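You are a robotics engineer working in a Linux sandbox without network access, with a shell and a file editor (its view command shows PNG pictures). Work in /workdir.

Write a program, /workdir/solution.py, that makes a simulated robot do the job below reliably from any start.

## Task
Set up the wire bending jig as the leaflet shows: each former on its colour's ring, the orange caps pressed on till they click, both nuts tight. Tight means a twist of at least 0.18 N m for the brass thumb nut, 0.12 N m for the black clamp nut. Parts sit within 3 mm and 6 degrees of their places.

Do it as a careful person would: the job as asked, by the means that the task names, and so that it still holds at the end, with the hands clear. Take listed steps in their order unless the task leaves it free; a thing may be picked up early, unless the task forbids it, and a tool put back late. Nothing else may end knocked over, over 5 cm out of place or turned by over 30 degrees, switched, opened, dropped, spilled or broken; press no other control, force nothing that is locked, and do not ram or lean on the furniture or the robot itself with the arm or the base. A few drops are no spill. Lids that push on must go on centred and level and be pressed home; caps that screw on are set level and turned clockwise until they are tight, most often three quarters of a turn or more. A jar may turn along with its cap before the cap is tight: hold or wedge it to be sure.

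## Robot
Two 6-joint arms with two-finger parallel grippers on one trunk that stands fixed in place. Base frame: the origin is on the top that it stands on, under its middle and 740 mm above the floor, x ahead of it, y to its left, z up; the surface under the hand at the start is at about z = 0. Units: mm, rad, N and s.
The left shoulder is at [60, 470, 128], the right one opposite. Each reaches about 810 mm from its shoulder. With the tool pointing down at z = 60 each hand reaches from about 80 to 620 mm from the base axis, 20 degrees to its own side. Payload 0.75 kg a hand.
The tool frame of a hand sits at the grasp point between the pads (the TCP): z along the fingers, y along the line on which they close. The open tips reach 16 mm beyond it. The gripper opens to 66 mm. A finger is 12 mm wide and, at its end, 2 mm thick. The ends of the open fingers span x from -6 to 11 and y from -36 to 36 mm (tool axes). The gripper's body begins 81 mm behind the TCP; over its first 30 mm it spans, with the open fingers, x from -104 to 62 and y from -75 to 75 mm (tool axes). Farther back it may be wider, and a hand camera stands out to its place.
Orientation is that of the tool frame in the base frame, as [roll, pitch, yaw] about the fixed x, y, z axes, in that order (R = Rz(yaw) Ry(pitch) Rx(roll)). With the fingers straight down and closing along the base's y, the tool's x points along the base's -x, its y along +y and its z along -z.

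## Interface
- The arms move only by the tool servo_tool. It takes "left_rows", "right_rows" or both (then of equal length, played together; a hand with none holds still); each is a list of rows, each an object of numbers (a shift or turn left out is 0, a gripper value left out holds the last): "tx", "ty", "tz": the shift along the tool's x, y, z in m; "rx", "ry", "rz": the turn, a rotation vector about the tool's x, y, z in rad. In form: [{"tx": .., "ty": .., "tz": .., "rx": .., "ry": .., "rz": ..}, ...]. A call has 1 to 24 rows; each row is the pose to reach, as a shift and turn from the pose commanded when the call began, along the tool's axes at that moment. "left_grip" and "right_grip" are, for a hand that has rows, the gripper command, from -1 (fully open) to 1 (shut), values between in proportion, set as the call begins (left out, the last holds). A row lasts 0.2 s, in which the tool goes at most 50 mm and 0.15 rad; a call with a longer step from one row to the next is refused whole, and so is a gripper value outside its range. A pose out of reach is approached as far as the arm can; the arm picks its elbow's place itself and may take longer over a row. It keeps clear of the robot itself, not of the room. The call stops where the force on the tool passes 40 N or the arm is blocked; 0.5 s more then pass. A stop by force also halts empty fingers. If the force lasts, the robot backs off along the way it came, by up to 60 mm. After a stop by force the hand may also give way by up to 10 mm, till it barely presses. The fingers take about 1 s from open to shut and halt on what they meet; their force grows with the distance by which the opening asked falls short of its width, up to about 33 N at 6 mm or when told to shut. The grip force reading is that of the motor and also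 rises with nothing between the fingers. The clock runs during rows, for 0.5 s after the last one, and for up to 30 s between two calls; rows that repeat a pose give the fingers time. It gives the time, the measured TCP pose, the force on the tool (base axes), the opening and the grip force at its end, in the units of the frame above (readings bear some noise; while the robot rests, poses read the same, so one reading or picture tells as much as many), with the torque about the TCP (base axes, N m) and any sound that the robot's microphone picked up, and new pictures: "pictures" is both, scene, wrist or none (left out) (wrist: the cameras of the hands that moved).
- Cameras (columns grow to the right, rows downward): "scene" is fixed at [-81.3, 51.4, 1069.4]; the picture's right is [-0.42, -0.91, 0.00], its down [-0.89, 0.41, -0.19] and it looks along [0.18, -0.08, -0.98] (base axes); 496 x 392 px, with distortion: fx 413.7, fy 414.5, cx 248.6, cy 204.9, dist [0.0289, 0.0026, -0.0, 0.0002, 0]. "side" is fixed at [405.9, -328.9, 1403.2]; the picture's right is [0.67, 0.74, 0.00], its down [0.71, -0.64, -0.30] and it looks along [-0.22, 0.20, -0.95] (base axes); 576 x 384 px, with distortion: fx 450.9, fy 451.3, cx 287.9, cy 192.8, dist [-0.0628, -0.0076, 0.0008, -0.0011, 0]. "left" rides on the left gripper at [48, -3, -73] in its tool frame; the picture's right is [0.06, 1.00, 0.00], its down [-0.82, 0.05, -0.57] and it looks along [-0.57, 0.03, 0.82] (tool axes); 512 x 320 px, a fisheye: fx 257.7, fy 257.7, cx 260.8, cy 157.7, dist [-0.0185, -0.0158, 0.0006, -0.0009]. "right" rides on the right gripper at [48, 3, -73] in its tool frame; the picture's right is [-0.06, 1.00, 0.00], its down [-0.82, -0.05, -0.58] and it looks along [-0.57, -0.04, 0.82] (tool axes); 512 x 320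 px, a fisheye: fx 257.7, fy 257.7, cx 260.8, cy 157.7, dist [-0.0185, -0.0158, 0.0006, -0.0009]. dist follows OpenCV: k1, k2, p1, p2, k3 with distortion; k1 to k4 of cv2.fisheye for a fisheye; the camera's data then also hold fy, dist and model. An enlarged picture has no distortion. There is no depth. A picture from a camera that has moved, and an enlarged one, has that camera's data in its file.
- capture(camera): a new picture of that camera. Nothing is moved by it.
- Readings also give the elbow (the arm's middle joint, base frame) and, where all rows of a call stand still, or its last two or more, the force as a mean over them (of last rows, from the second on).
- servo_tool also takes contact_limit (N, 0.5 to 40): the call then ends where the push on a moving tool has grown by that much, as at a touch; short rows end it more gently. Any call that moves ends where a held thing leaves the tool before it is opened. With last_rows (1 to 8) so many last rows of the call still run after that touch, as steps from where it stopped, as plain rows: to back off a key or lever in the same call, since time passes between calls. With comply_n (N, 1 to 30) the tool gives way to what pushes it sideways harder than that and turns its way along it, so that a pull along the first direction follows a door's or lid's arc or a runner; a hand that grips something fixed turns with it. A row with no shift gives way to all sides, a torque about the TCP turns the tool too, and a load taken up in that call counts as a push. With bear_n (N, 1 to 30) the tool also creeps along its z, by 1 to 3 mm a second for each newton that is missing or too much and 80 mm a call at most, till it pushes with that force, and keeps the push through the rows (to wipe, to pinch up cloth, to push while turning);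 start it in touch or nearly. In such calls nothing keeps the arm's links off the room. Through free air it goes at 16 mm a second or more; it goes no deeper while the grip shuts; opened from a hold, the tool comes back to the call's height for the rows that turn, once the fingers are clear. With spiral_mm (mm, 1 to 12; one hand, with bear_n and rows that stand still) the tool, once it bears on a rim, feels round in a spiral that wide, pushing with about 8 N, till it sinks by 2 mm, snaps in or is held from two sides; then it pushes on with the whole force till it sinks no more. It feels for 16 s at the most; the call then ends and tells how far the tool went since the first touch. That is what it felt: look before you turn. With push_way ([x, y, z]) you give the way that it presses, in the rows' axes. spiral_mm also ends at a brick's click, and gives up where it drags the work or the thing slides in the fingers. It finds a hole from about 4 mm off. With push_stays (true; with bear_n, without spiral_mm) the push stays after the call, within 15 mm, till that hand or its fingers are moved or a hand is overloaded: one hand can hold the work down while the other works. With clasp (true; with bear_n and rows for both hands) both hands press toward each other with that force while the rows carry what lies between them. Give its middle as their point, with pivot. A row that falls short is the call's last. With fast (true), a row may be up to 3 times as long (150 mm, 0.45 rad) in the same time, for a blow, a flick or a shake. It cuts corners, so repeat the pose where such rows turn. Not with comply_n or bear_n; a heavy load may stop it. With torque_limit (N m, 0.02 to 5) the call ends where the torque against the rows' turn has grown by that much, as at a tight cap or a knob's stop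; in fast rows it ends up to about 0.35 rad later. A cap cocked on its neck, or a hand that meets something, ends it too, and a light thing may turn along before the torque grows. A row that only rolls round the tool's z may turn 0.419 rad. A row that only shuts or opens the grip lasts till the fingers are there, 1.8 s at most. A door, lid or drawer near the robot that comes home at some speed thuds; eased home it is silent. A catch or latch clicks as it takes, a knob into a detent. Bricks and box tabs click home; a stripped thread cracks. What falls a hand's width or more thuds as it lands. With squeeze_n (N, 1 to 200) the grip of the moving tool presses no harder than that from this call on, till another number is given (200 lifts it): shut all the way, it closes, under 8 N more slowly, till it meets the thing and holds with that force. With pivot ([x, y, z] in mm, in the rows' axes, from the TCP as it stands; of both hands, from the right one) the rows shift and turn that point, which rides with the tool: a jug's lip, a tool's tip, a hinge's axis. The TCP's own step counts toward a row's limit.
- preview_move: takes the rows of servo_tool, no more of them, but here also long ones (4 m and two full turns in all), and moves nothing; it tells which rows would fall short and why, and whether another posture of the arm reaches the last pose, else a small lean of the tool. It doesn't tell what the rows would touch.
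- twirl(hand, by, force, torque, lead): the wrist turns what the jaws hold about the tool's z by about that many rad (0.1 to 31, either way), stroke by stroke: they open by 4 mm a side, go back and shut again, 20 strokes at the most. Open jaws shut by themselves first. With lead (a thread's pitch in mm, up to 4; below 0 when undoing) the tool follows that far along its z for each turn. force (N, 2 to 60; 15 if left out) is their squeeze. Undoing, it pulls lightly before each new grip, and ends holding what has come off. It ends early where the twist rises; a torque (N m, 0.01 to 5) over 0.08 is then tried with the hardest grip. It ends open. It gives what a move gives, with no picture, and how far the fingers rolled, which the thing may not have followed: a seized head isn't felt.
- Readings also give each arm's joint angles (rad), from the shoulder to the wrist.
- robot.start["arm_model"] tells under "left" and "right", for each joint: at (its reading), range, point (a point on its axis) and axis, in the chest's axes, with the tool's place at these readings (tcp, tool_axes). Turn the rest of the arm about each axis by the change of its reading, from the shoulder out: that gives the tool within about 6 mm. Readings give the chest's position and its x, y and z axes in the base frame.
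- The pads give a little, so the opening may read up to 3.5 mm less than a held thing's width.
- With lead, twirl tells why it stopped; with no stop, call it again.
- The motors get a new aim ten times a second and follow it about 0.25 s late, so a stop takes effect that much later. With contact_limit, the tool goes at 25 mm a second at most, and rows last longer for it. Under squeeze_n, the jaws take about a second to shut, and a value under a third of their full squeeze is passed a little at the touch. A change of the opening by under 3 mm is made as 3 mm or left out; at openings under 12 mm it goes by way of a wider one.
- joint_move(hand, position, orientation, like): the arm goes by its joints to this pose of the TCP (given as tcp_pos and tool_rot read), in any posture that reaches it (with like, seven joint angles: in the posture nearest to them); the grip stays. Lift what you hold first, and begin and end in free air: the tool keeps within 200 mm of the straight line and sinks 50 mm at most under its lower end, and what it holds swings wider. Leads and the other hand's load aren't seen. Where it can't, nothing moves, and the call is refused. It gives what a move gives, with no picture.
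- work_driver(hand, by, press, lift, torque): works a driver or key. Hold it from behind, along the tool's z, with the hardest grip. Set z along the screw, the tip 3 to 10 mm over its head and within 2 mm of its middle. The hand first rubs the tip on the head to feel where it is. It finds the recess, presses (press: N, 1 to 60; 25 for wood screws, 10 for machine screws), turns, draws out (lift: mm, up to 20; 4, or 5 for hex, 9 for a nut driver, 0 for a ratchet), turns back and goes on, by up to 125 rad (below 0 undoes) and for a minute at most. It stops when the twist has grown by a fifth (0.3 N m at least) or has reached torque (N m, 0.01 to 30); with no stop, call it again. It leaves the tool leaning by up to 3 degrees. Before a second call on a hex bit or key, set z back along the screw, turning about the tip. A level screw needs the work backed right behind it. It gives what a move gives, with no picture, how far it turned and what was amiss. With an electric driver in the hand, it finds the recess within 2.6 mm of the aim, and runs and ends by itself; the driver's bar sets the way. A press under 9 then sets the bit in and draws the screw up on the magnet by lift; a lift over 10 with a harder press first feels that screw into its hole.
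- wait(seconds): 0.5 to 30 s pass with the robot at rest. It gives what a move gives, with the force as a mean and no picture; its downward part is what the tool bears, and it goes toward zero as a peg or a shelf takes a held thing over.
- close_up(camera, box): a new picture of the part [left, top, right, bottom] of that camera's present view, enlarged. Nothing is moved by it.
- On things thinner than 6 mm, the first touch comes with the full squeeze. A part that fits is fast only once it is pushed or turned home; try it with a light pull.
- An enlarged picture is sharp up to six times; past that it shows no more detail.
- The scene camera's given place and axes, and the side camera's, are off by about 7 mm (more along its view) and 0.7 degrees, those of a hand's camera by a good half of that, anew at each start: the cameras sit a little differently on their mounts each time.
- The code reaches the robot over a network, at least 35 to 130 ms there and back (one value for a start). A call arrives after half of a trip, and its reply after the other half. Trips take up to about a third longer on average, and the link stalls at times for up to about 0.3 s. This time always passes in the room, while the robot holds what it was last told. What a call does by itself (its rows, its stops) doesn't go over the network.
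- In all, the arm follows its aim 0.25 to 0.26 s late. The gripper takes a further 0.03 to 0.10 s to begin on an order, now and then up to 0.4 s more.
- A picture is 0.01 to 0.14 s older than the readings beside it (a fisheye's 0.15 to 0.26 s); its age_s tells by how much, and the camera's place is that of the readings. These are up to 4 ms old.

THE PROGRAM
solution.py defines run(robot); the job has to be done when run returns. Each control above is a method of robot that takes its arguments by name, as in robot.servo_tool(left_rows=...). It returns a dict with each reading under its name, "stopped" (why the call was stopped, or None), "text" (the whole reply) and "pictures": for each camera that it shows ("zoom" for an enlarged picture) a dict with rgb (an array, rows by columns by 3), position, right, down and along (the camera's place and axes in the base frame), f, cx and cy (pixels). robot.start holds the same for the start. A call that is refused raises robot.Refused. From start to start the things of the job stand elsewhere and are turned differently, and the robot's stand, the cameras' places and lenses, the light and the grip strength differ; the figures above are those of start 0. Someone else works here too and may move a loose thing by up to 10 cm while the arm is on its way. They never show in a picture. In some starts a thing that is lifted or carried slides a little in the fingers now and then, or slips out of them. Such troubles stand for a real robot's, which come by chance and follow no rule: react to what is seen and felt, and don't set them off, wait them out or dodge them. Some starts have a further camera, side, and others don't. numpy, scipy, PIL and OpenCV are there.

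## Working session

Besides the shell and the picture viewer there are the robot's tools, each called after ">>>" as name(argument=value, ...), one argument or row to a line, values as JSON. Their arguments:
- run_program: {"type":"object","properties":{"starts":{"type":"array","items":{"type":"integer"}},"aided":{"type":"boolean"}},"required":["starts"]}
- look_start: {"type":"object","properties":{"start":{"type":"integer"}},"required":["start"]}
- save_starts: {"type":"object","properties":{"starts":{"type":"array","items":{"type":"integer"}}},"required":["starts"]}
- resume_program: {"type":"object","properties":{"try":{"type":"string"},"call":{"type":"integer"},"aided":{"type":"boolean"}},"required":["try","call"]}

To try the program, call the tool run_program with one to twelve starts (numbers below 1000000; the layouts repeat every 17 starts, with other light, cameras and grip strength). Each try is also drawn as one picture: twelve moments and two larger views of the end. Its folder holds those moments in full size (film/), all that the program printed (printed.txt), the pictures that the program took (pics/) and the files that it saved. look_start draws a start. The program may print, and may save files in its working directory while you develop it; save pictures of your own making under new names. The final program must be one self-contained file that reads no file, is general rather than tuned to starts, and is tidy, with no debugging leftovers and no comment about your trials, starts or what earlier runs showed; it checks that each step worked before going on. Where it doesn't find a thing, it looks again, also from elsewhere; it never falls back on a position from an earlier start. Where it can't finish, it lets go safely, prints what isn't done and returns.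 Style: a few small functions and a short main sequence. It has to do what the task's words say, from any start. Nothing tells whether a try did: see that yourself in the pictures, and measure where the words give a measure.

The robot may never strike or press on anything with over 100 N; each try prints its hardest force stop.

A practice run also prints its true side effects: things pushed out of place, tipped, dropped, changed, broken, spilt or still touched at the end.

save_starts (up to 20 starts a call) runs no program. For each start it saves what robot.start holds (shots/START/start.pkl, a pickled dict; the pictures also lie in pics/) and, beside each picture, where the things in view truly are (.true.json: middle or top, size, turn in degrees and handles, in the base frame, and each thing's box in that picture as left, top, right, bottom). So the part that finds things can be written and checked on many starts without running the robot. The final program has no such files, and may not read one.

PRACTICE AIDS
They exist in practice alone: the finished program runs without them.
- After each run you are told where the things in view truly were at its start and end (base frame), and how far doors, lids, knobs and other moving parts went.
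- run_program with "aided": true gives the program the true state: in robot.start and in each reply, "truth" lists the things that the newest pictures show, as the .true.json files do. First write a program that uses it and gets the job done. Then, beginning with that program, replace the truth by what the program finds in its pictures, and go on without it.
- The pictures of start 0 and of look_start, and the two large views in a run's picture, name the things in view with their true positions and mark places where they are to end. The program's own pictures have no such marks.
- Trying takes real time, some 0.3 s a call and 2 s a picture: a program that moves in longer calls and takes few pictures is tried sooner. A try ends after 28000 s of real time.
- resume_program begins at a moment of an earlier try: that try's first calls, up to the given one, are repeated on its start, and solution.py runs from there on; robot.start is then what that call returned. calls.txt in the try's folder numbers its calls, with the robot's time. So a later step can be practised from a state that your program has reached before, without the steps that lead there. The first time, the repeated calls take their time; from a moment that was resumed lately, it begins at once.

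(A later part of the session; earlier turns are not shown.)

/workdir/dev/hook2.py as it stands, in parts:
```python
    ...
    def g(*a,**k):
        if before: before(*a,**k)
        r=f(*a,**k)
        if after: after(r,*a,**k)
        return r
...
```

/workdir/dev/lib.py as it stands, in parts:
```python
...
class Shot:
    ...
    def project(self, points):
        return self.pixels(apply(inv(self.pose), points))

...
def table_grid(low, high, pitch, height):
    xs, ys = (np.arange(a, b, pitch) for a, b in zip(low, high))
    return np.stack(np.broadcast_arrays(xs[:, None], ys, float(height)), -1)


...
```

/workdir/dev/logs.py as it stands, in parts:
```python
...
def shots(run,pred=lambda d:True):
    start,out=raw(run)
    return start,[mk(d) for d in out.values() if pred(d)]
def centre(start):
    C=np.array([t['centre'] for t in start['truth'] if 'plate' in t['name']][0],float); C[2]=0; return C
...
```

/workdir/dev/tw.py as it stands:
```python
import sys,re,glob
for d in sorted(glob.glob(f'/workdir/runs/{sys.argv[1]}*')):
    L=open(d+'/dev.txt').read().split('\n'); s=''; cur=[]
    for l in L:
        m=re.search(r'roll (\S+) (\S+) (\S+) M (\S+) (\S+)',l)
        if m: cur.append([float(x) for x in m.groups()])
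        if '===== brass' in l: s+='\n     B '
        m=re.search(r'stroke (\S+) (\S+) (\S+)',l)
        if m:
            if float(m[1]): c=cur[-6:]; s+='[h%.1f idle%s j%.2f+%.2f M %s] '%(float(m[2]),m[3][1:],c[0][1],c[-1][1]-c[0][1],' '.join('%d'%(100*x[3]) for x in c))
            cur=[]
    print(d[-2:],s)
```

```bash
cd /workdir && cat src/f_start.py src/h_job.py
```

```text
# ---------------------------------------------------------------- getting to know the bench

PLATE_VIEWS = [(-20, 90, 115, 0, 0, 0), (-20, 100, 125, 0.1, 0.45, 0), (-20, 110, 120, 0.7, -0.3, 0.3),
               (-20, 110, 125, 1.5, 0, -0.4), (10, 110, 125, 2.7, 0, 0), (0, 200, 130, 1.6, 0.35, 0),
               (0, 290, 170, 1.5, 0, 0), (90, 330, 130, 1.8, 0, 0)]


def park(bench, arm):
    pose = downward(apply(arm.base, np.array([250, -30 * arm.side, 60])), 0.0)
    if norm((arm.pose - pose)[:3, 3]) > 40:
        bench.move(arm, pose, OPEN)


def take_turn(bench, arm):
    """Gets the other arm out of this one's way."""
    park(bench, bench.arms[arm is bench.arms[0]])
    return arm


def find_plate(bench, arm):
    """Ties the arm's frame to the plate, looking from several places if need be."""
    for x, y in ((290, 70), (250, 150), (330, 0), (220, 20)):
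        bench.move(arm, downward([x, arm.side * y - 40, 200], -0.3 * arm.side, 0.3), OPEN)
        shot = arm.look()
        plate = spot_plate(shot)
        shot.pose = inv(plate) @ shot.pose
        covariance = track_plate(shot, (25, 25, 15, 15, 8, 4, 3, 2, 2), 30)
        if covariance is not None:
            arm.base, arm.white = inv(plate) @ arm.base, sheet_colour(shot)
            arm.learn(shot.tool, covariance)
            return
    raise Setback("the jig plate was not found")


def find_mount(bench, arm):
    """Measures how the camera sits on the hand, with the white sheet behind the fingertips."""
    for x, y in ((-35, 50), (-45, 20), (-25, 70)):
        bench.move(arm, arm.drawn_in(downward([x, arm.side * y, 120], 0.0)), 56)
        shots = [arm.look(apply(arm.pose, TIP), 90)]
        arm.grip(24)
        shots.append(arm.look(apply(arm.pose, TIP), 90))
        mount = fit_mount(shots)
        if mount is not None:
            arm.views = [(q, pose @ arm.mount @ inv(mount), weights) for q, pose, weights in arm.views]
            arm.mount = mount
            return
    raise Setback(f"the {arm.name} fingertips were not seen")


def calibrate(bench, arm):
    """Shows the arm the plate from many postures, so that it learns its errors."""
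    find_plate(bench, arm)
    find_mount(bench, arm)
    shots = []
    for x, y, z, yaw, pitch, roll in PLATE_VIEWS:
        bench.move(arm, arm.drawn_in(downward([x, arm.side * y, z], -arm.side * yaw, pitch, arm.side * roll)), OPEN)
        shot = arm.look()
        covariance = track_plate(shot, (20, 12, 8, 4, 3, 2, 2)[2 * (len(shots) > 2):], 10)
        if covariance is not None:
            arm.learn(shot.tool, covariance)
            shots.append(shot)
    if len(shots) < 5:
        raise Setback(f"the {arm.name} camera saw too little of the plate")
    return shots


def spot_off_table(shots, low, high, height, half):
    """The pose of a rectangle of this size that lies on the green table."""
    grid = table_grid(low, high, 2, height)
    view, _ = from_above(shots, [0.5 - shot.likeness(TABLE_COLOUR) for shot in shots], grid)
    return spot(view, grid, half, range(-14, 15))


def get_to_know(bench):
    """Calibrates both arms and notes what stands fixed, the leaning leaflet included."""
    shots = [shot for arm in bench.arms for shot in calibrate(bench, take_turn(bench, arm))]
    foot = spot_off_table(shots, (110, -320), (290, 320), 0, (10, 210))
    leaflet = box(foot @ frame(-10 * X) @ turn(0.5 * Y) @ frame([100, 0, 150]), 100, 215, 160)
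    bench.fixed = [*fixtures(bench.arms), leaflet]



# ---------------------------------------------------------------- handling

FINE = ((4, 12), (2.5, 6), (1.8, 3), (1.2, 1), (0.9, 1), (0.7, 1))
SWINGS = np.radians([-65, -50, -35, -20, 20, 35, 50, 65])
ROLL_END = 2.85


def resight(arm, part, spread):
    """The part's pose as the arm sees it from where it is, and how well it matches."""
    shot = arm.look(part.place, 2 * norm(part.kind.half) + 30)
    (pose,), (score,) = fit(part.kind, [shot], part.pose[None], FINE[:4], [*spread, 0.003, 0.003, 0.03], 0.01, 0.2)
    return pose, score


def approach(bench, journey, failed):
    """Brings open fingers over the part, for the best grasp that the robot allows. Returns the arm and the hold."""
    part = journey.part
    for margin, (arm, hold, pose) in product((3, 0), journey.grasps(failed)):
        above, gap = pose @ hold @ frame(-(part.kind.half[2] + 18) * Z), part.kind.width(hold) + SPARE
        if abs(arm.gap - gap) > 3:
            arm.grip(gap)
        if take_turn(bench, arm).allows(above, pose @ hold, margin):
            bench.move(arm, above)
            part.pose = pose
            return arm, hold
    raise Setback("no way was found to take it")


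def grasp(arm, part, hold):
    """Closes the fingers on the part."""
    pose, score = resight(arm, part, (3, 3, 1.5))
    if score < 0.18:
        raise Setback("it is no longer where it was")
    part.pose = pose
    arm.line(pose @ hold, 9)
    if not arm.settle(pose @ hold, 0.9):
        raise Setback("the fingers did not get round it")
    pinch(arm, part.kind.width(hold))


def pinch(arm, width):
    arm.grip(0)
    if not -4.5 < arm.gap - width < 2.5:
        raise Setback("the fingers missed it")


def seen_hold(arm, kind, shot, poses, spread):
    """The hold that the picture shows, and how well. The part is near one of these poses, most likely the first."""
    fits = [fit(kind, [shot], pose[None], FINE[1:], [*spread, 0.004, 0.004, 0.004], 0.01, 0.4) for pose in poses]
    (pose,), (score,) = fits[np.argmax([scores[0] - 0.03 * (k > 0) for k, (_, scores) in enumerate(fits)])]
    D('hold',score,(pose-poses[0])[:3,3]); LOG.put('held',(LOG.k,kind.name,inv(arm.pose)@pose,inv(arm.pose)@poses[0]))  # DEV
    if arm.gap < 5 or score < 0.06:
        raise Setback("it was not seen in the fingers")
    return inv(pose) @ arm.pose, score


def hold_once_pinched(arm, part, hold):
    """How the part truly sits in the fingers that have just closed on it."""
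    pose = arm.pose @ frame(apply(inv(arm.pose), part.place) * [1, 0, 1], hold[:3, :3].T)
    shot = arm.look(pose[:3, 3], 2 * norm(part.kind.half) + 25)
    return seen_hold(arm, part.kind, shot, [pose], (0.8, 0.8, 0.3))[0]


def hold_once_carried(arm, kind, hold):
    """How the part sits in the fingers after a move, in which it may have slid down or swung round."""
    slid, pivot = frame(np.outer([0, -4, -8], Z)) @ arm.pose @ inv(hold), arm.pose @ frame(PINCH)
    swung = np.concatenate(pivot @ spin(SWINGS[:, None], Y) @ inv(pivot) @ slid)
    shot = arm.look(slid[0, :3, 3], 2 * norm(kind.half) + 25)
    hold, score = seen_hold(arm, kind, shot, slid, (0.25, 0.25, 2.5))
    _, (rival,) = fit(kind, [shot], swung, FINE, [2, 2, 2, 0.03, 0.03, 0.03], 0.01, 0.4)
    D('rival',rival-score)  # DEV
    if rival > score + 0.07:
        raise Setback("it has swung round in the fingers")
    return hold


def sight_plate(bench, arm):
    """Has the arm learn from a view of the plate where it is now."""
    shot = arm.look()
    for reaches, doubt in (((6, 4, 3, 2, 2), 1.5), ((20, 12, 8, 6, 4, 3, 2, 2), 5)):
        covariance = track_plate(shot, reaches, doubt, shot.covered([part.points for part in bench.parts]))
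        if covariance is not None:
            return arm.learn(shot.tool, covariance)


def carry(bench, journey, arm, hold):
    """Takes the part over its seat, or over a place where it is to be taken anew. Returns its goal and the hold."""
    kind, goal = journey.part.kind, journey.goal(arm, hold)
    hold = hold_once_pinched(arm, journey.part, hold)
    hover = frame((kind.pin - kind.level + 3 if journey.on_pin(goal) else 5) * Z) @ goal
    arm.line(frame(30 * Z) @ arm.pose)
    bench.move(arm, frame(7 * Z) @ hover @ hold)
    hold = hold_once_carried(arm, kind, hold)
    if journey.on_pin(goal):
        journey.part.pose = arm.pose @ inv(hold)
        sight_plate(bench, arm)
    arm.line(hover @ hold, 4)
    arm.settle(hover @ hold, 0.45 if journey.on_pin(goal) else 2)
    return goal, hold


def sink(arm, target):
    """Lowers the tool in short steps till it has this pose or is held up. Returns the height that is left."""
    height, before = arm.miss(target)[2], np.inf
    while 1 < height < before - 1.5:
        arm.line(frame(max(height - 6, -1.5) * Z) @ target, 4)
        height, before = arm.miss(target)[2], height
        D('  sink',arm.miss(target),arm.reply[arm.name+'_ft_force'],arm.gap)  # DEV
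    return height


def thread(arm, target):
    """Lowers the part onto its pin, feeling for the way in wherever it meets a rim."""
    for _ in range(4):
        if sink(arm, target) < 3.5:
            return
        if norm(arm.miss(target)[:2]) > 5:
            break
        D('SEEK',arm.miss(target))  # DEV
        arm.seek()
        D('  sought',arm.miss(target))  # DEV
    raise Setback("it would not go down")


def press(arm, target):
    """Pushes a cap on till it clicks."""
    for beyond in (3, 6, 9, 12, 15):
        if "snap" not in arm.heard:
            arm.line(frame(-beyond * Z) @ target, 4)
            D('  press',beyond,arm.miss(target),arm.reply[arm.name+'_ft_force'])  # DEV
    if "snap" not in arm.heard:
        raise Setback("it did not click")


class Spanner:
    """An arm that turns a nut down its thread."""

    def __init__(self, arm, kind, seated, hold):
        self.arm, self.kind, self.seated, self.hold = arm, kind, seated, hold
        self.first, self.height = arm.joints_for(seated @ hold)[5], arm.miss(seated @ hold)[2]
        self.idle = [0.1]

    def poses(self, rolls, lift=0.0):
        """The tool's poses on the nut for these angles of the wrist's last joint."""
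        return frame((max(self.height, 0) + lift) * Z) @ self.seated @ spin(self.first - rolls) @ self.hold

    def turn_by(self, amount, **limit):
        """Turns the nut clockwise under a light push. Returns the twist that is read then."""
        arm, start = self.arm, self.arm.joints[5]
        rolls = start + np.minimum(np.arange(0.11, amount + 0.4, 0.11), amount)
        arm.play(arm.joints_for(self.poses(rolls, -2)), **limit)
        self.height -= self.kind.pitch * (arm.joints[5] - start) / (2 * np.pi)
        D('  roll',amount,arm.joints[5],self.height,'M',arm.reply[arm.name+'_moment'][2],arm.gap,arm.miss(self.poses(arm.joints[5])))  # DEV
        return arm.reply[arm.name + "_moment"][2]

    def stroke(self):
        """Turns as far as the wrist goes or the nut lets it. Returns the twist that the nut stood up to.

        The wrist eases back between calls, since the torque limit counts from the twist at which a call begins.
        """
        arm = self.arm
        while arm.joints[5] < ROLL_END - 0.35:
            twist = self.turn_by(min(1.9, ROLL_END - 0.2 - arm.joints[5]), torque_limit=0.1)
            if arm.reply["stopped"] or twist > np.median(self.idle) + 0.15:
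                return np.mean(sorted(self.turn_by(0.05) for _ in range(5))[2:]) - np.median(self.idle)
            self.idle.append(twist)
            arm.play([arm.aim - 0.025 * np.eye(6)[5]])
            D('  eased',arm.reply[arm.name+'_moment'][2])  # DEV
        return 0.0

    def grip_anew(self):
        arm, width = self.arm, self.kind.width(self.hold)
        arm.grip(width + SPARE)
        arm.follow(arm.joints_for(self.poses(np.linspace(arm.joints[5], -ROLL_END, 12))), 14)
        arm.anchor()
        if not arm.settle(self.poses(-ROLL_END), 0.8):
            raise Setback("the fingers did not get round it")
        pinch(arm, width)

    def tighten(self):
        for _ in range(12):
            if self.stroke() > self.kind.torque + 0.03 and self.height < 3:
                return
            self.grip_anew()
        raise Setback("it did not get tight")


def put_aside(journey, arm, hold, origin):
    """Sets what the fingers hold down on free ground, or else where it was taken."""
    strain = np.append(journey.to_rest(arm, hold[None]), 20)
    pose = np.vstack([*journey.rests, origin[None]])[strain.argmin()] @ hold
    arm.line(frame(max(SHEET + journey.part.kind.pin + 30 - arm.pose[2, 3], 5) * Z) @ arm.pose, 9)
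    journey.bench.move(arm, frame(15 * Z) @ pose)
    sink(arm, pose)


def let_go(arm):
    arm.grip(min(arm.gap + SPARE + 2, OPEN))
    arm.line(frame(35 * Z) @ arm.pose)


def deliver(bench, journey, arm, hold):
    """Gets the grasped part onto its pin, or onto free ground. Returns the hold that it then has."""
    part, origin = journey.part, journey.part.pose
    try:
        goal, hold = carry(bench, journey, arm, hold)
        if journey.on_pin(goal):
            thread(arm, frame(THREAD_TURNS * part.kind.pitch * Z) @ goal @ hold)
        elif sink(arm, goal @ hold) > 6:
            bench.fixed.append(post(goal[:3, 3], 10, goal[2, 3]))
            raise Setback("something lies where it was to be put down")
    except Setback:
        if arm.gap > 5:
            put_aside(Journey(bench, part, journey.seat), arm, hold, origin)
        part.pose = arm.pose @ inv(hold)
        raise
    part.pose = goal
    return hold


def handle(bench, journey, failed):
    """Takes the part once. Returns whether it went home, and notes if it is then seen in its place."""
    part, kind = journey.part, journey.part.kind
    arm, hold = approach(bench, journey, failed)
    failed.append(arm.pose)
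    if journey.on_pin(part.pose):
        sight_plate(bench, arm)
        part.pose[:2, 3] = journey.seat
    try:
        grasp(arm, part, hold)
        arm.heard = ""
        if not (journey.on_pin(part.pose) and kind.torque):
            hold = deliver(bench, journey, arm, hold)
        if journey.on_pin(part.pose):
            part.pose = journey.nearest_seat(part.pose)
            if kind is CAP:
                press(arm, part.pose @ hold)
            if kind.torque:
                Spanner(arm, kind, part.pose, hold).tighten()
    finally:
        let_go(arm)
    failed.pop()
    if not journey.on_pin(part.pose):
        return False
    pose, score = resight(arm, part, (1, 1, 3))
    part.placed = score > 0.12 and journey.on_seat(pose)
    return True


def fit_part(bench, kind, seat):
    """Gets one part home, in as many goes as it takes to turn it upright and to make up for mishaps."""
    failed, home = [], False
    for _ in range(10):
        try:
            part = find(bench, kind)
            if part is None:
                print(f"No {kind.name} was found.")
                break
            journey, part.score = Journey(bench, part, seat), 1.0
            part.placed = home and journey.on_seat(part.pose)
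            home = part.placed or handle(bench, journey, failed)
            if part.placed:
                return
        except Setback as setback:
            print(f"Trying the {kind.name} again: {setback}.")
            D('SETBACK',setback)  # DEV
            home = False
    raise Setback(f"the {kind.name} could not be fitted")


def run(robot):
    bench = Bench([Arm(robot, "left"), Arm(robot, "right")])
    steps = [(kind, seat) for kind in KINDS for seat in kind.seats]
    steps = [s for s in steps if s[0] in ORDER]  # DEV
    try:
        get_to_know(bench)
        while steps:
            fit_part(bench, *steps[0])
            steps.pop(0)
        print("The jig is set up.")
    except Setback as setback:
        print(f"Stopped: {setback}. Not fitted:", ", ".join(kind.name for kind, _ in steps))
    for arm in bench.arms:
        with suppress(Setback):
            park(bench, arm)
ORDER=KINDS  # DEV
```

```bash
cd /workdir && cat dev/hook.py dev/hook2.py dev/logs.py dev/bm.py dev/vw.py; ls runs | tail -12
```

```text
# ---- dev hook
import pickle as _pk, time as _t, traceback as _tb, os as _os
cv2.setNumThreads(1)
class _Log:
    def __init__(s,robot):
        s.robot=robot; s.start=robot.start; s.Refused=robot.Refused; s.n=0; s.t=0; s.truth=robot.start.get('truth'); s.f=open('log.pkl','wb'); s.txt=open('dev.txt','w'); s.tag=''; s.k=0
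        s.put('start',{a:b for a,b in robot.start.items() if a!='pictures'})
    def put(s,kind,d): _pk.dump((kind,s.n,s.tag,d),s.f); s.f.flush()
    def __getattr__(s,n):
        def f(**k):
            r=getattr(s.robot,n)(**k); s.n+=1; s.t=r.get('t',s.t)
            if r.get('truth') and r['pictures']: s.truth=r['truth']
            s.put('call',(n,k,{a:b for a,b in r.items() if a!='pictures'}))
            ex=[l for l in r['text'].split('\n') if not l.startswith(('head pan','left_','right_','chest','t:','left joints','right joints','hardest','stops so')) and 'times; it has' not in l and l.strip()]
            if (ex and n not in('capture','close_up')) or r['stopped']: D('  >>',n,r['stopped'],ex)
            return r
        return f
def D(*a):
    with np.printoptions(precision=2,suppress=True,linewidth=250):
        print(f'[{LOG.n} {LOG.t:.0f}s #{LOG.k}]',*[round(float(x),2) if isinstance(x,(float,np.floating)) else x for x in a],file=LOG.txt,flush=True)
_look=Arm.look
def _lk(self,place=None,width=0.):
    s=_look(self,place,width); LOG.k+=1
    LOG.put('shot',dict(k=LOG.k,data={**s.data,'rgb':cv2.imencode('.png',s.data['rgb'],[cv2.IMWRITE_PNG_COMPRESSION,1])[1]},tool=s.tool,mount=s.mount,gap=s.gap,white=self.white,arm=self.name,place=place,truth=LOG.truth))
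    return s
Arm.look=_lk
_tp=track_plate
def track_plate(shot,*a,**k):
    b=shot.tool; r=_tp(shot,*a,**k); D('plate',None if r is None else np.sqrt(np.trace(r[:3,:3])),to_step(inv(b)@shot.tool)*[1,1,1,57,57,57]); LOG.put('tracked',(LOG.k,shot.pose)); return r
_fm=fit_mount
def fit_mount(shots):
    m=_fm(shots); D('mount',None if m is None else to_step(inv(shots[0].mount)@m)*[1,1,1,57,57,57]); return m
_run=run
def run(robot):
    global LOG
    LOG=_Log(robot); t0=_t.time()
    try: _run(LOG)
    except Exception: D(_tb.format_exc()); print('CRASH',_tb.format_exc()[-400:])
    print('real',round(_t.time()-t0),'cpu',round(_t.process_time()),'pics',LOG.k)
def S(p): return to_step(p)*[1,1,1,57.3,57.3,57.3]
def TRUE(part):
    if not LOG.truth: return D('part',part.kind.name,part.place,round(np.degrees(angle(part.pose[:3,2],Z))),part.score)
    C=np.array([t['centre'] for t in LOG.truth if 'plate' in t['name']][0])*[1,1,0]
    t=min(LOG.truth,key=lambda t:norm(t['centre']-C-part.place)+999*(t['name']!=part.kind.name))
    D('part',part.kind.name,part.place,round(np.degrees(angle(part.pose[:3,2],Z))),part.score,'TRUE',*((t['centre']-C,t.get('tilt',0)) if t['name']==part.kind.name else ()))
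_sv=survey
def survey(bench,places):
    _sv(bench,places); D('survey',[(p.kind.name[:6],*p.place[:2].round().astype(int).tolist(),round(float(p.score),2)) for p in bench.parts if not p.placed],'hints',[(p.kind.name[:6],*p.place[:2].round().astype(int).tolist(),round(float(p.score),2)) for p in bench.hints])
_lc=locate
def locate(kind,shots,place,grounds):
    r=_lc(kind,shots,place,grounds); LOG.put('located',(LOG.k,len(shots),kind.name,place,grounds,r))
    return r
def _wrap(name,after=None,before=None,cls=None):
    f=getattr(cls,name) if cls else globals()[name]
    def g(*a,**k):
        if before: before(*a,**k)
        r=f(*a,**k)
        if after: after(r,*a,**k)
        return r
    if cls: setattr(cls,name,g)
    else: globals()[name]=g
def _b(bench,kind,seat): LOG.tag=kind.name; D('=====',kind.name)
_wrap('fit_part',before=_b)
_wrap('find',lambda r,*a:TRUE(r))
_wrap('resight',lambda r,arm,part,spread:D('resight',r[1],(r[0]-part.pose)[:3,3]))
def _a(r,bench,journey,failed):
    arm,hold=r; part=journey.part; t=part.pose@hold
    D('grasp',arm.name,'strain',bench.strain(arm,t[None],part.kind.width(hold),[part])[0],'lean',np.degrees(angle(t[:3,2],-Z)),'slant',np.degrees(angle(hold[:3,2],-Z)),'own',own_room(arm,arm.joints_for(t)[None],arm.gap)[0])
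_wrap('approach',_a)
_wrap('grasp',lambda r,arm,part,hold:D('gripped',arm.gap,part.kind.width(hold),S(inv(part.pose@hold)@arm.pose)))
def _c(r,bench,journey,arm,_):
    goal,hold=r; t=goal@hold
    D('goal',goal[:3,3],goal[:3,2],'lean',np.degrees(angle(t[:3,2],-Z)),'strain',bench.strain(arm,t[None],journey.part.kind.width(hold),[journey.part])[0],'miss',arm.miss(t),'elbow',arm.joints[2])
_wrap('carry',_c)
_wrap('stroke',lambda r,s:D('stroke',r,s.height,np.median(s.idle)),cls=Spanner)
_wrap('settle',lambda r,arm,pose,tol:r or D('UNSETTLED',arm.miss(pose),arm.gap),cls=Arm)
def _dump(bench,journey,failed):
    LOG.put('bench',dict(arms=[{k:v for k,v in a.__dict__.items() if k not in('robot','reply')} for a in bench.arms],fixed=bench.fixed,mats=bench.mats,
      parts=[(p.kind.name,p.pose,p.score,p.inspected,p.placed) for p in bench.parts],index=bench.parts.index(journey.part),seat=journey.seat,failed=failed))
_wrap('approach',before=_dump)
_play=Arm.play
def _pl(self,path,gap=None,**k):
    q,a=self.joints,self.aim
    try: _play(self,path,gap,**k)
    finally: LOG.put('play',(self.name,q,a,np.array(path)[-4:],len(path),self.joints,gap,k,self.gap))
Arm.play=_pl
_fp=fit_part
def fit_part(bench,kind,seat):
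    try: _fp(bench,kind,seat)
    except Setback as e: print('GIVEN UP',e); D('GIVEN UP',e)
_wrap('inspect',lambda r,bench,part:r or D('notthere',part.kind.name[:12],part.place.round()))
import pickle,sys,cv2,numpy as np
sys.path.insert(0,'/workdir/dev')
import lib
def stream(run):
    with open(f'/workdir/runs/{run}/log.pkl','rb') as f:
        while True:
            try: yield pickle.load(f)
            except (EOFError,pickle.UnpicklingError): return
def mk(d):
    data={**d['data'],'rgb':cv2.imdecode(d['data']['rgb'],1)}
    s=lib.Shot(data,d['tool'],d['mount'],d['gap'],d['white']); s.k=d['k']; s.arm=d['arm']; s.place=d['place']; s.truth=d['truth']; s.tag=d['tag']; s.n=d['n']
    if 'tracked' in d: s.pose=d['tracked']
    return s
def raw(run):
    out={};start=None
    for kind,n,tag,d in stream(run):
        if kind=='start': start=d
        if kind=='shot': d['tag']=tag; d['n']=n; out[d['k']]=d
        if kind=='tracked' and d[0] in out: out[d[0]]['tracked']=d[1]
    return start,out
def shots(run,pred=lambda d:True):
    start,out=raw(run)
    return start,[mk(d) for d in out.values() if pred(d)]
def centre(start):
    C=np.array([t['centre'] for t in start['truth'] if 'plate' in t['name']][0],float); C[2]=0; return C
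SET=(1,2,5,7,8,9,11,12,13,15,16,21)
def sset(n,pred=lambda d:True):
    st,rw,arms=pickle.load(open(f'/workdir/dev/set/{n}.pkl','rb')); st['arms']=arms
    return st,[mk(d) for d in rw.values() if pred(d)]
def offline_bench(n):
    st,sh=sset(n,lambda d:d['tag'] in('survey','cal') and d['place'] is None and (d['tag']=='survey' or 'tracked' in d))
    arms=[]
    for nm in('left','right'): a=lib.Arm.__new__(lib.Arm); a.__dict__=st['arms'][nm]; arms.append(a)
    b=lib.Bench(arms,lib.fixtures(arms))
    L=lib.spot_off_table([s for s in sh if s.tag=='cal'],(110,-320),(290,320),0,(10,210))
    b.fixed.append((L@lib.frame([-10,0,0])@lib.turn(.5*lib.Y)@lib.frame([100,0,150]),np.array([100,212,160]),0)); b.L=L
    S=[s for s in sh if s.tag=='survey']
    for a in arms: b.mats[a.side]=(lib.spot_off_table([s for s in S if s.arm==a.name],(-120,340*a.side-160),(200,340*a.side+160),10,lib.MAT_HALF),np.array([*lib.MAT_HALF,10]),0)
    return st,S,b
KN={k.name:k for k in lib.KINDS}
def benches(run):
    for kind,n,tag,d in stream(run):
        if kind!='bench': continue
        arms=[]
        for x in d['arms']: a=lib.Arm.__new__(lib.Arm); a.__dict__=x; arms.append(a)
        b=lib.Bench(arms,d['fixed'],d['mats'],[lib.Part(KN[p[0]],*p[1:]) for p in d['parts']])
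        yield n,b,lib.Journey(b,b.parts[d['index']],d['seat']),d['failed']
import glob,sys,os
os.environ['OPENBLAS_NUM_THREADS']='1'
from logs import *; from lib import *; import lib
from types import SimpleNamespace as NS
cv2.setNumThreads(1)
np.set_printoptions(precision=2,suppress=True,linewidth=200)
FILES=sorted(glob.glob('/workdir/dev/bm/*.pkl'))[::-1]
num=lambda f:int(f.split('start')[1][:-4])
def nuts():
    if os.path.exists('/workdir/dev/nuts.pkl'): return pickle.load(open('/workdir/dev/nuts.pkl','rb'))
    N={}
    for f in FILES:
        l=[d for d,_ in pickle.load(open(f,'rb'))[2] if d[2]==CLAMP_NUT.name and d[5][1]>.3]
        if l: N.setdefault(num(f)%17,l[0][5][0])
    pickle.dump(N,open('/workdir/dev/nuts.pkl','wb')); return N
def truth(d,C,n):
    return [(t['name'],t['centre']-C,t.get('tilt',0)) for t in d['truth'] if t['name'] in KN]+[(CLAMP_NUT.name,NUT[n%17][:3,3],np.degrees(angle(NUT[n%17][:3,2],Z)))]
NUT=nuts()
def bench_of(st,sv,cal):
    C=centre(st); arms=[NS(foot=np.array([60,s*470,128.])-C) for s in(1,-1)]
    b=Bench(arms,fixtures(arms))
    foot=spot_off_table([mk(d) for d in cal],(110,-320),(290,320),0,(10,210))
    b.fixed.append((foot@frame(-10*X)@turn(.5*Y)@frame([100,0,150]),np.array([100,215,160]),0)); b.L=foot
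    for a,l in sv.items():
        s=1 if a=='left' else -1; pl=rows_of((-45,45,135),s*np.array([215,320,425])); lo,hi=pl.min(0)[:2]-100,pl.max(0)[:2]+100
        b.mats[s]=spot_off_table([mk(d) for d in l],lo+80,hi-80,MAT_HEIGHT,MAT_HALF),np.array([*MAT_HALF,MAT_HEIGHT]),0
    return b
def jobs():
    done=set(); J=[]
    for f in FILES:
        for a in pickle.load(open(f,'rb'))[1]:
            if (num(f),a) not in done: done.add((num(f),a)); J.append((f,a))
    return J
def one(job):
    f,a=job; st,sv,L,cal=pickle.load(open(f,'rb')); C=centre(st); b=bench_of(st,sv,cal); s=1 if a=='left' else -1
    pl=rows_of((-45,45,135),s*np.array([215,320,425])); lo,hi=pl.min(0)[:2]-100,pl.max(0)[:2]+100
    kinds=[k for k in KINDS if k.side==s and (len(sys.argv)<2 or any(w in k.name for w in sys.argv[1].split(',')))]
    if not kinds: return []
    seen=sightings(b,[mk(d) for d in sv[a]],lo,hi,kinds); T=truth({'truth':st['truth']},C,num(f))+truth(sv[a][4],C,num(f))[:-1]; out=[]
    same=lambda p,nm:p.kind.name==nm or p.kind.colour==KN[nm].colour
    for nm,c,_ in truth({'truth':st['truth']},C,num(f)):
        if KN[nm] in kinds:
            m=[p for p in seen if same(p,nm) and norm((p.place-c)[:2])<20]
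            out.append((num(f),nm,m[0].score if m else 0,norm((m[0].place-c)[:2]) if m else 99))
    for p in seen:
        if all(norm((p.place-c)[:2])>20 for nm,c,_ in T): out.append((num(f),'false '+p.kind.name,p.score,0))
    return out
if __name__=='__main__':
    from multiprocessing import Pool
    R=sum(Pool(2).map(one,jobs()),[])
    for nm in sorted({r[1] for r in R}):
        r=[x for x in R if x[1]==nm]; sc=np.array([x[2] for x in r])
        if nm.startswith('false'): print(nm,len(r),np.sort(sc)[::-1][:6])
        else: print(nm,len(r),'median',np.median(sc).round(2),'low',[(x[0],round(float(x[2]),2)) for x in sorted(r,key=lambda x:x[2])[:5]],'far',[(x[0],int(x[3])) for x in r if 6<x[3]<99])
import sys; sys.path.insert(0,'/workdir/dev')
from logs import *; from show import grid
run=sys.argv[1]; ks=[int(a) for a in sys.argv[2].split(',')]
st,sh=shots(run,lambda d:d['k'] in ks)
ims=[]
for s in sh:
    im=np.uint8(np.clip(s.rgb,0,1)**float(sys.argv[3] if len(sys.argv)>3 else 1)*255).copy()
    if im.shape[0]!=512: im=np.pad(im,((96,96),(0,0),(0,0)))
    cv2.putText(im,str(s.k),(5,25),0,.8,(255,255,0),2); ims.append(im)
n=len(ims); c=min(n,3 if n<=6 else 4); grid(ims,c,(1400//c if c>2 else 512,)*2)
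021_start48
021_start51
021_start54
021_start57
022_start36
022_start42
022_start44
022_start45
022_start48
022_start51
022_start54
022_start57
```

```bash
cd /workdir && python3 dev/tw.py 022; for r in 44 48 54; do echo == $r; grep -n -E "DROP|survey|notthere|SETBACK|=====" runs/022_start$r/dev.txt | tail -22 | cut -c1-260; done
```

```text
36 [h-0.4 idle.1 j-1.80+0.12 M -31 25 25 26 22 23] 
     B [h0.4 idle.11 j0.49+0.13 M -24 17 27 23 24 32] [h0.3 idle.11 j-2.54+0.15 M -31 33 36 37 44 44] 
42 [h1.0 idle.1 j0.60+0.17 M -23 16 32 21 32 39] 
     B [h0.6 idle.15 j-1.27+0.14 M -11 31 33 35 37 40] 
44 [h1.6 idle.16 j-1.56+0.19 M -21 22 34 39 40 37] 
45 [h2.0 idle.11 j-0.23+0.15 M -25 32 28 38 45 46] 
     B [h0.7 idle.13 j-1.61+0.21 M -21 21 17 5 14 22] [h0.6 idle.13 j-2.76+0.20 M -18 39 41 45 35 44] 
48 [h1.1 idle.11 j0.27+0.14 M -30 17 14 23 19 28] [h1.0 idle.11 j-2.59+0.09 M -36 15 26 23 37 28] 
51 [h-0.3 idle.15 j-0.14+0.11 M -36 28 34 24 23 27] [h-0.4 idle.15 j-2.80+0.08 M -32 33 24 27 26 28] [h-0.4 idle.15 j-2.57+0.10 M -36 40 45 47 50 41] 
     B [h0.5 idle.18 j0.12+0.14 M -27 30 36 37 35 37] [h0.5 idle.18 j-2.81+0.08 M -24 47 49 50 56 53] 
54 
57 [h-1.4 idle.16 j0.08+0.13 M -24 28 36 24 26 26] [h-1.4 idle.16 j-2.80+0.08 M -34 32 31 33 35 23] 
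     B [h-0.3 idle.14 j-1.43+0.10 M -34 28 33 33 38 40] 
== 44
117:[252 564s #57] survey [('yellow', 99, -378, 0.41), ('purple', 140, -327, 0.39), ('blue f', -2, -411, 0.35), ('red fo', 94, -241, 0.32), ('green ', 151, -266, 0.31), ('gold w', -22, 435, 0.45), ('steel ', 28, 317, 0.44), ('brass ', 103, 213, 0.44), ('steel 
134:[282 615s #64] ===== steel roller
140:[299 647s #67] DROP steel roller [126. 239.  97.]
141:[301 651s #67] SETBACK dropped on purpose
142:[305 658s #69] notthere steel roller [125. 239.  84.]
158:[339 716s #76] ===== steel roller
159:[357 739s #85] survey [('yellow', 99, -378, 0.41), ('purple', 140, -327, 0.39), ('blue f', -2, -411, 0.35), ('red fo', 94, -241, 0.32), ('green ', 151, -266, 0.31), ('gold w', -23, 435, 0.48), ('brown ', 136, 403, 0.37), ('brass ', 102, 214, 0.34), ('orang
160:[380 774s #96] survey [('yellow', 99, -378, 0.41), ('purple', 140, -327, 0.39), ('blue f', -2, -411, 0.35), ('red fo', 94, -241, 0.32), ('green ', 151, -266, 0.31), ('gold w', -23, 435, 0.48), ('brown ', 136, 403, 0.37), ('brass ', 102, 214, 0.34), ('orang
161:[384 782s #98] notthere steel roller [  64. -177.   13.]
162:[388 792s #100] notthere steel roller [-87. -95.  24.]
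163:[392 802s #102] notthere steel roller [ 202. -152.   27.]
164:[407 828s #109] survey [('yellow', 99, -378, 0.41), ('purple', 140, -327, 0.39), ('blue f', -2, -411, 0.35), ('red fo', 94, -241, 0.32), ('green ', 151, -266, 0.31), ('gold w', -23, 435, 0.48), ('brown ', 136, 403, 0.37), ('brass ', 102, 214, 0.34), ('oran
165:[411 838s #111] notthere steel roller [-77. 169.  30.]
166:[415 848s #113] notthere steel roller [-62. 422.  22.]
167:[434 874s #122] survey [('gold w', -23, 435, 0.48), ('brown ', 136, 403, 0.37), ('brass ', 102, 214, 0.34), ('orange', 86, 424, 0.33), ('orange', 84, 372, 0.31), ('orange', -28, 258, 0.29), ('yellow', 99, -379, 0.45), ('red fo', 94, -242, 0.44), ('purple',
168:[438 883s #124] notthere steel roller [  68. -179.   13.]
169:[442 893s #126] notthere steel roller [ -71. -179.   11.]
170:[473 932s #141] survey [('yellow', 99, -379, 0.45), ('red fo', 94, -242, 0.44), ('purple', 140, -327, 0.42), ('blue f', -4, -410, 0.4), ('green ', 149, -268, 0.32), ('gold w', -22, 435, 0.48), ('brass ', 103, 214, 0.44), ('brown ', 136, 404, 0.43), ('orang
171:[477 943s #143] notthere steel roller [-66. 181.  13.]
172:[481 952s #145] notthere steel roller [133. 231.  12.]
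173:[485 960s #147] notthere steel roller [ 66. 184.  24.]
174:[489 970s #149] notthere steel roller [-10. 402.  25.]
== 48
192:[404 867s #93] survey [('purple', 30, -305, 0.46), ('red fo', 116, -223, 0.43), ('blue f', 89, -365, 0.42), ('green ', 140, -412, 0.39), ('yellow', 119, -312, 0.38), ('gold w', 96, 403, 0.45), ('orange', -27, 430, 0.36), ('orange', -20, 250, 0.35), ('orang
193:[408 874s #95] notthere steel roller [ 16. 184.  26.]
194:[412 882s #97] notthere steel roller [ -4. 185.  26.]
195:[416 891s #99] notthere steel roller [ 69. 178.  13.]
196:[420 900s #101] notthere steel roller [103. 224.  23.]
197:[438 924s #110] survey [('purple', 30, -305, 0.46), ('red fo', 116, -223, 0.43), ('blue f', 89, -365, 0.42), ('green ', 140, -412, 0.39), ('yellow', 119, -312, 0.38), ('brass ', 90, 241, 0.42), ('brown ', 121, 295, 0.36), ('orange', -26, 430, 0.36), ('oran
198:[442 933s #112] notthere steel roller [116. 375.  23.]
199:[446 942s #114] notthere steel roller [ 49. 170.  28.]
200:[450 950s #116] notthere steel roller [-75. 172.  29.]
201:[471 983s #126] survey [('purple', 30, -305, 0.46), ('red fo', 116, -223, 0.43), ('blue f', 89, -365, 0.42), ('green ', 140, -412, 0.39), ('yellow', 119, -312, 0.38), ('brass ', 90, 241, 0.42), ('brown ', 121, 295, 0.36), ('orange', -26, 430, 0.36), ('oran
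202:[475 991s #128] notthere steel roller [ -19. -178.   28.]
203:[479 999s #130] notthere steel roller [ -64. -177.   13.]
204:[483 1008s #132] notthere steel roller [  63. -163.   11.]
205:[488 1022s #134] notthere steel roller [-65. 171.   6.]
206:[502 1043s #141] survey [('purple', 30, -305, 0.46), ('red fo', 116, -223, 0.43), ('blue f', 89, -365, 0.42), ('green ', 140, -412, 0.39), ('yellow', 119, -312, 0.38), ('brass ', 90, 241, 0.42), ('brown ', 121, 295, 0.36), ('orange', -26, 430, 0.36), ('ora
207:[521 1069s #150] survey [('brass ', 90, 241, 0.42), ('brown ', 121, 295, 0.36), ('orange', -26, 430, 0.36), ('orange', -20, 250, 0.36), ('gold w', 97, 407, 0.36), ('orange', -20, 370, 0.35), ('red fo', 115, -223, 0.49), ('blue f', 89, -364, 0.47), ('yellow
208:[525 1079s #152] notthere steel roller [  63. -178.   12.]
209:[529 1087s #154] notthere steel roller [ -66. -170.   22.]
210:[533 1097s #156] notthere steel roller [ 106. -345.   17.]
211:[566 1140s #172] survey [('red fo', 115, -223, 0.49), ('blue f', 89, -364, 0.47), ('yellow', 118, -312, 0.43), ('purple', 30, -305, 0.43), ('green ', 140, -412, 0.33), ('gold w', 97, 404, 0.43), ('orange', -27, 430, 0.37), ('brown ', 123, 296, 0.36), ('bra
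212:[570 1150s #174] notthere steel roller [ 66. 176.  10.]
213:[574 1160s #176] notthere steel roller [123. 383.  25.]
== 54
29:[81 119s #34] SETBACK dropped on purpose
30:[85 127s #36] notthere black clamp  [ 138. -396.   83.]
31:[89 142s #38] notthere black clamp  [ 201. -189.    7.]
32:[93 154s #40] notthere black clamp  [  63. -179.    9.]
33:[97 166s #42] notthere black clamp  [ -58. -180.   11.]
34:[109 189s #48] survey [('yellow', -34, -432, 0.47), ('red fo', 90, -248, 0.45), ('blue f', 149, -224, 0.43), ('slotte', -21, -275, 0.51), ('purple', 77, -334, 0.45), ('green ', 60, -421, 0.38)] hints []
35:[127 211s #57] survey [('yellow', -36, -430, 0.49), ('red fo', 89, -248, 0.47), ('slotte', -20, -274, 0.45), ('purple', 76, -333, 0.44), ('blue f', 147, -224, 0.41), ('green ', 59, -421, 0.34), ('black ', 202, -192, 0.18)] hints [('blue f', -3, -152, 0.2), 
36:[131 222s #59] notthere black clamp  [ 202. -192.   25.]
37:[135 237s #61] notthere black clamp  [ -61. -181.   13.]
38:[139 249s #63] notthere black clamp  [ -17. -181.   13.]
39:[143 261s #65] notthere black clamp  [  31. -180.   12.]
40:[147 272s #67] notthere black clamp  [  63. -180.   11.]
41:[172 314s #79] survey [('yellow', -36, -430, 0.49), ('red fo', 89, -248, 0.47), ('purple', 76, -333, 0.44), ('blue f', 147, -224, 0.41), ('green ', 59, -421, 0.34), ('slotte', -21, -275, 0.51), ('steel ', 195, 75, 0.29), ('gold w', 193, 37, 0.17), ('steel '
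42:[177 329s #81] notthere black clamp  [  55. -178.   12.]
43:[191 353s #88] survey [('yellow', -36, -430, 0.49), ('red fo', 89, -248, 0.47), ('purple', 76, -333, 0.44), ('blue f', 147, -224, 0.41), ('green ', 59, -421, 0.34), ('slotte', -21, -275, 0.51), ('steel ', 195, 75, 0.29), ('gold w', 193, 37, 0.17), ('steel '
44:[210 380s #97] survey [('yellow', -36, -430, 0.49), ('red fo', 89, -248, 0.47), ('purple', 76, -333, 0.44), ('blue f', 147, -224, 0.41), ('green ', 59, -421, 0.34), ('slotte', -21, -275, 0.51), ('steel ', 195, 75, 0.29), ('gold w', 193, 37, 0.17), ('steel '
45:[214 390s #99] notthere black clamp  [-61. 171.  26.]
46:[218 401s #101] notthere black clamp  [-20. 179.  10.]
47:[222 413s #103] notthere black clamp  [ 27. 180.  11.]
48:[226 424s #105] notthere black clamp  [ 60. 181.  12.]
49:[259 471s #121] survey [('steel ', 195, 75, 0.29), ('gold w', 193, 37, 0.17), ('steel ', 14, 431, 0.45), ('brown ', -55, 419, 0.38), ('orange', -19, 369, 0.37), ('orange', 129, 314, 0.37), ('brass ', 152, 365, 0.36), ('orange', 152, 254, 0.35), ('yellow', -
50:[263 486s #123] notthere black clamp  [ -34. -179.   12.]
```

```bash
cd /workdir && sed -n 22,30p runs/022_start54/dev.txt | cut -c1-300; ls runs/022_start54 runs/022_start54/film; python3 dev/vw.py 022_start54 43,44,45,46,47,48 0.8
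```

```text
[64 88s #31] survey [('yellow', -34, -432, 0.47), ('purple', 77, -334, 0.46), ('red fo', 90, -248, 0.45), ('blue f', 149, -224, 0.43), ('slotte', -20, -275, 0.42), ('green ', 60, -423, 0.39), ('black ', 140, -400, 0.24)] hints [('blue f', 0, -152, 0.18), ('black ', 201, -189, 0.14), ('black ', 63, -
[68 98s #33] part black clamp nut [ 139.44 -398.16    8.52] 24 0.36 TRUE
[70 101s #33]   >> preview_move None ['every row is in reach']
[71 105s #33] grasp right strain 1.23 lean 24.18 slant 0.0 own 229.06
[72 105s #34] resight 0.34 [ 0.36 -0.05 -0.23]
[75 110s #34] gripped 23.5 24.2 [ 0.3  -0.37 -0.12 -0.01  0.1  -0.01]
[79 116s #34] DROP black clamp  [ 145. -397.   98.]
[81 119s #34] SETBACK dropped on purpose
[85 127s #36] notthere black clamp  [ 138. -396.   83.]
runs/022_start54:
calls.txt
dev.txt
film
film.png
log.pkl
pics
printed.txt
solution.py

runs/022_start54/film:
00_0s.png
01_24s.png
02_49s.png
03_71s.png
04_101s.png
05_127s.png
06_174s.png
07_218s.png
08_284s.png
09_339s.png
10_424s.png
11_498s.png
```

View /workdir/dev/v.png

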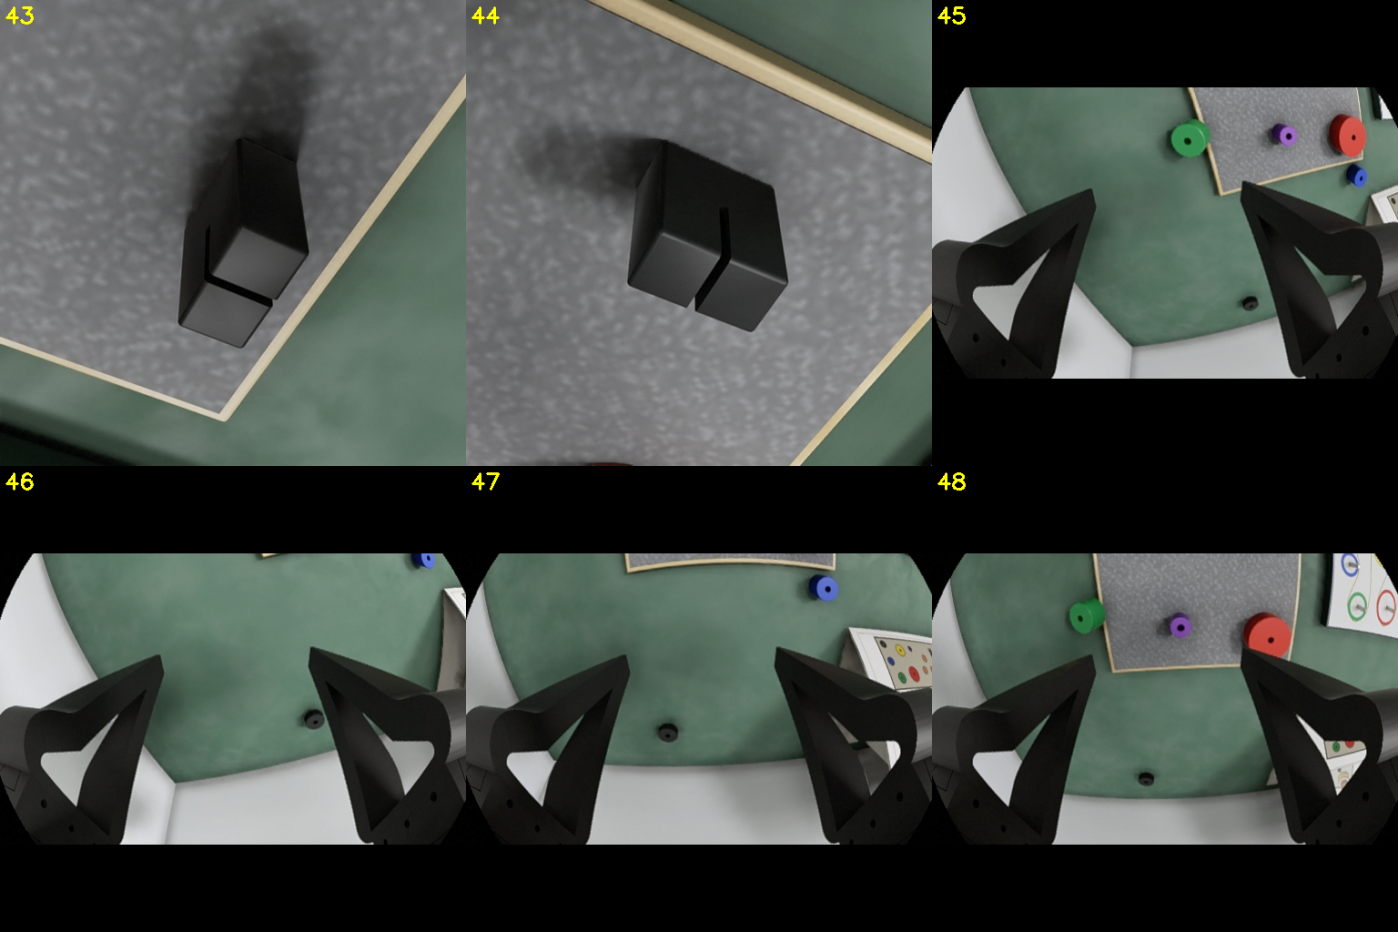

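```bash
cd /workdir/dev && cat > t4.py <<'E'
from logs import *; from lib import *
st,sh=shots('022_start54',lambda d:d['k'] in (47,))
s=sh[0]; g=table_grid((0,-600),(420,-100),2,8).reshape(-1,3)
px=np.array([(668-466)/466*512,(732-466)/466*512-96])
print(g[norm(s.project(g)-px,axis=1).argmin()], centre(st))
E
python3 t4.py; cd ..; python3 dev/vw.py 022_start44 79,80,81,144,145,69 0.8
```

```text
[ 326. -396.    8.] [ 280. -105.    0.]
```

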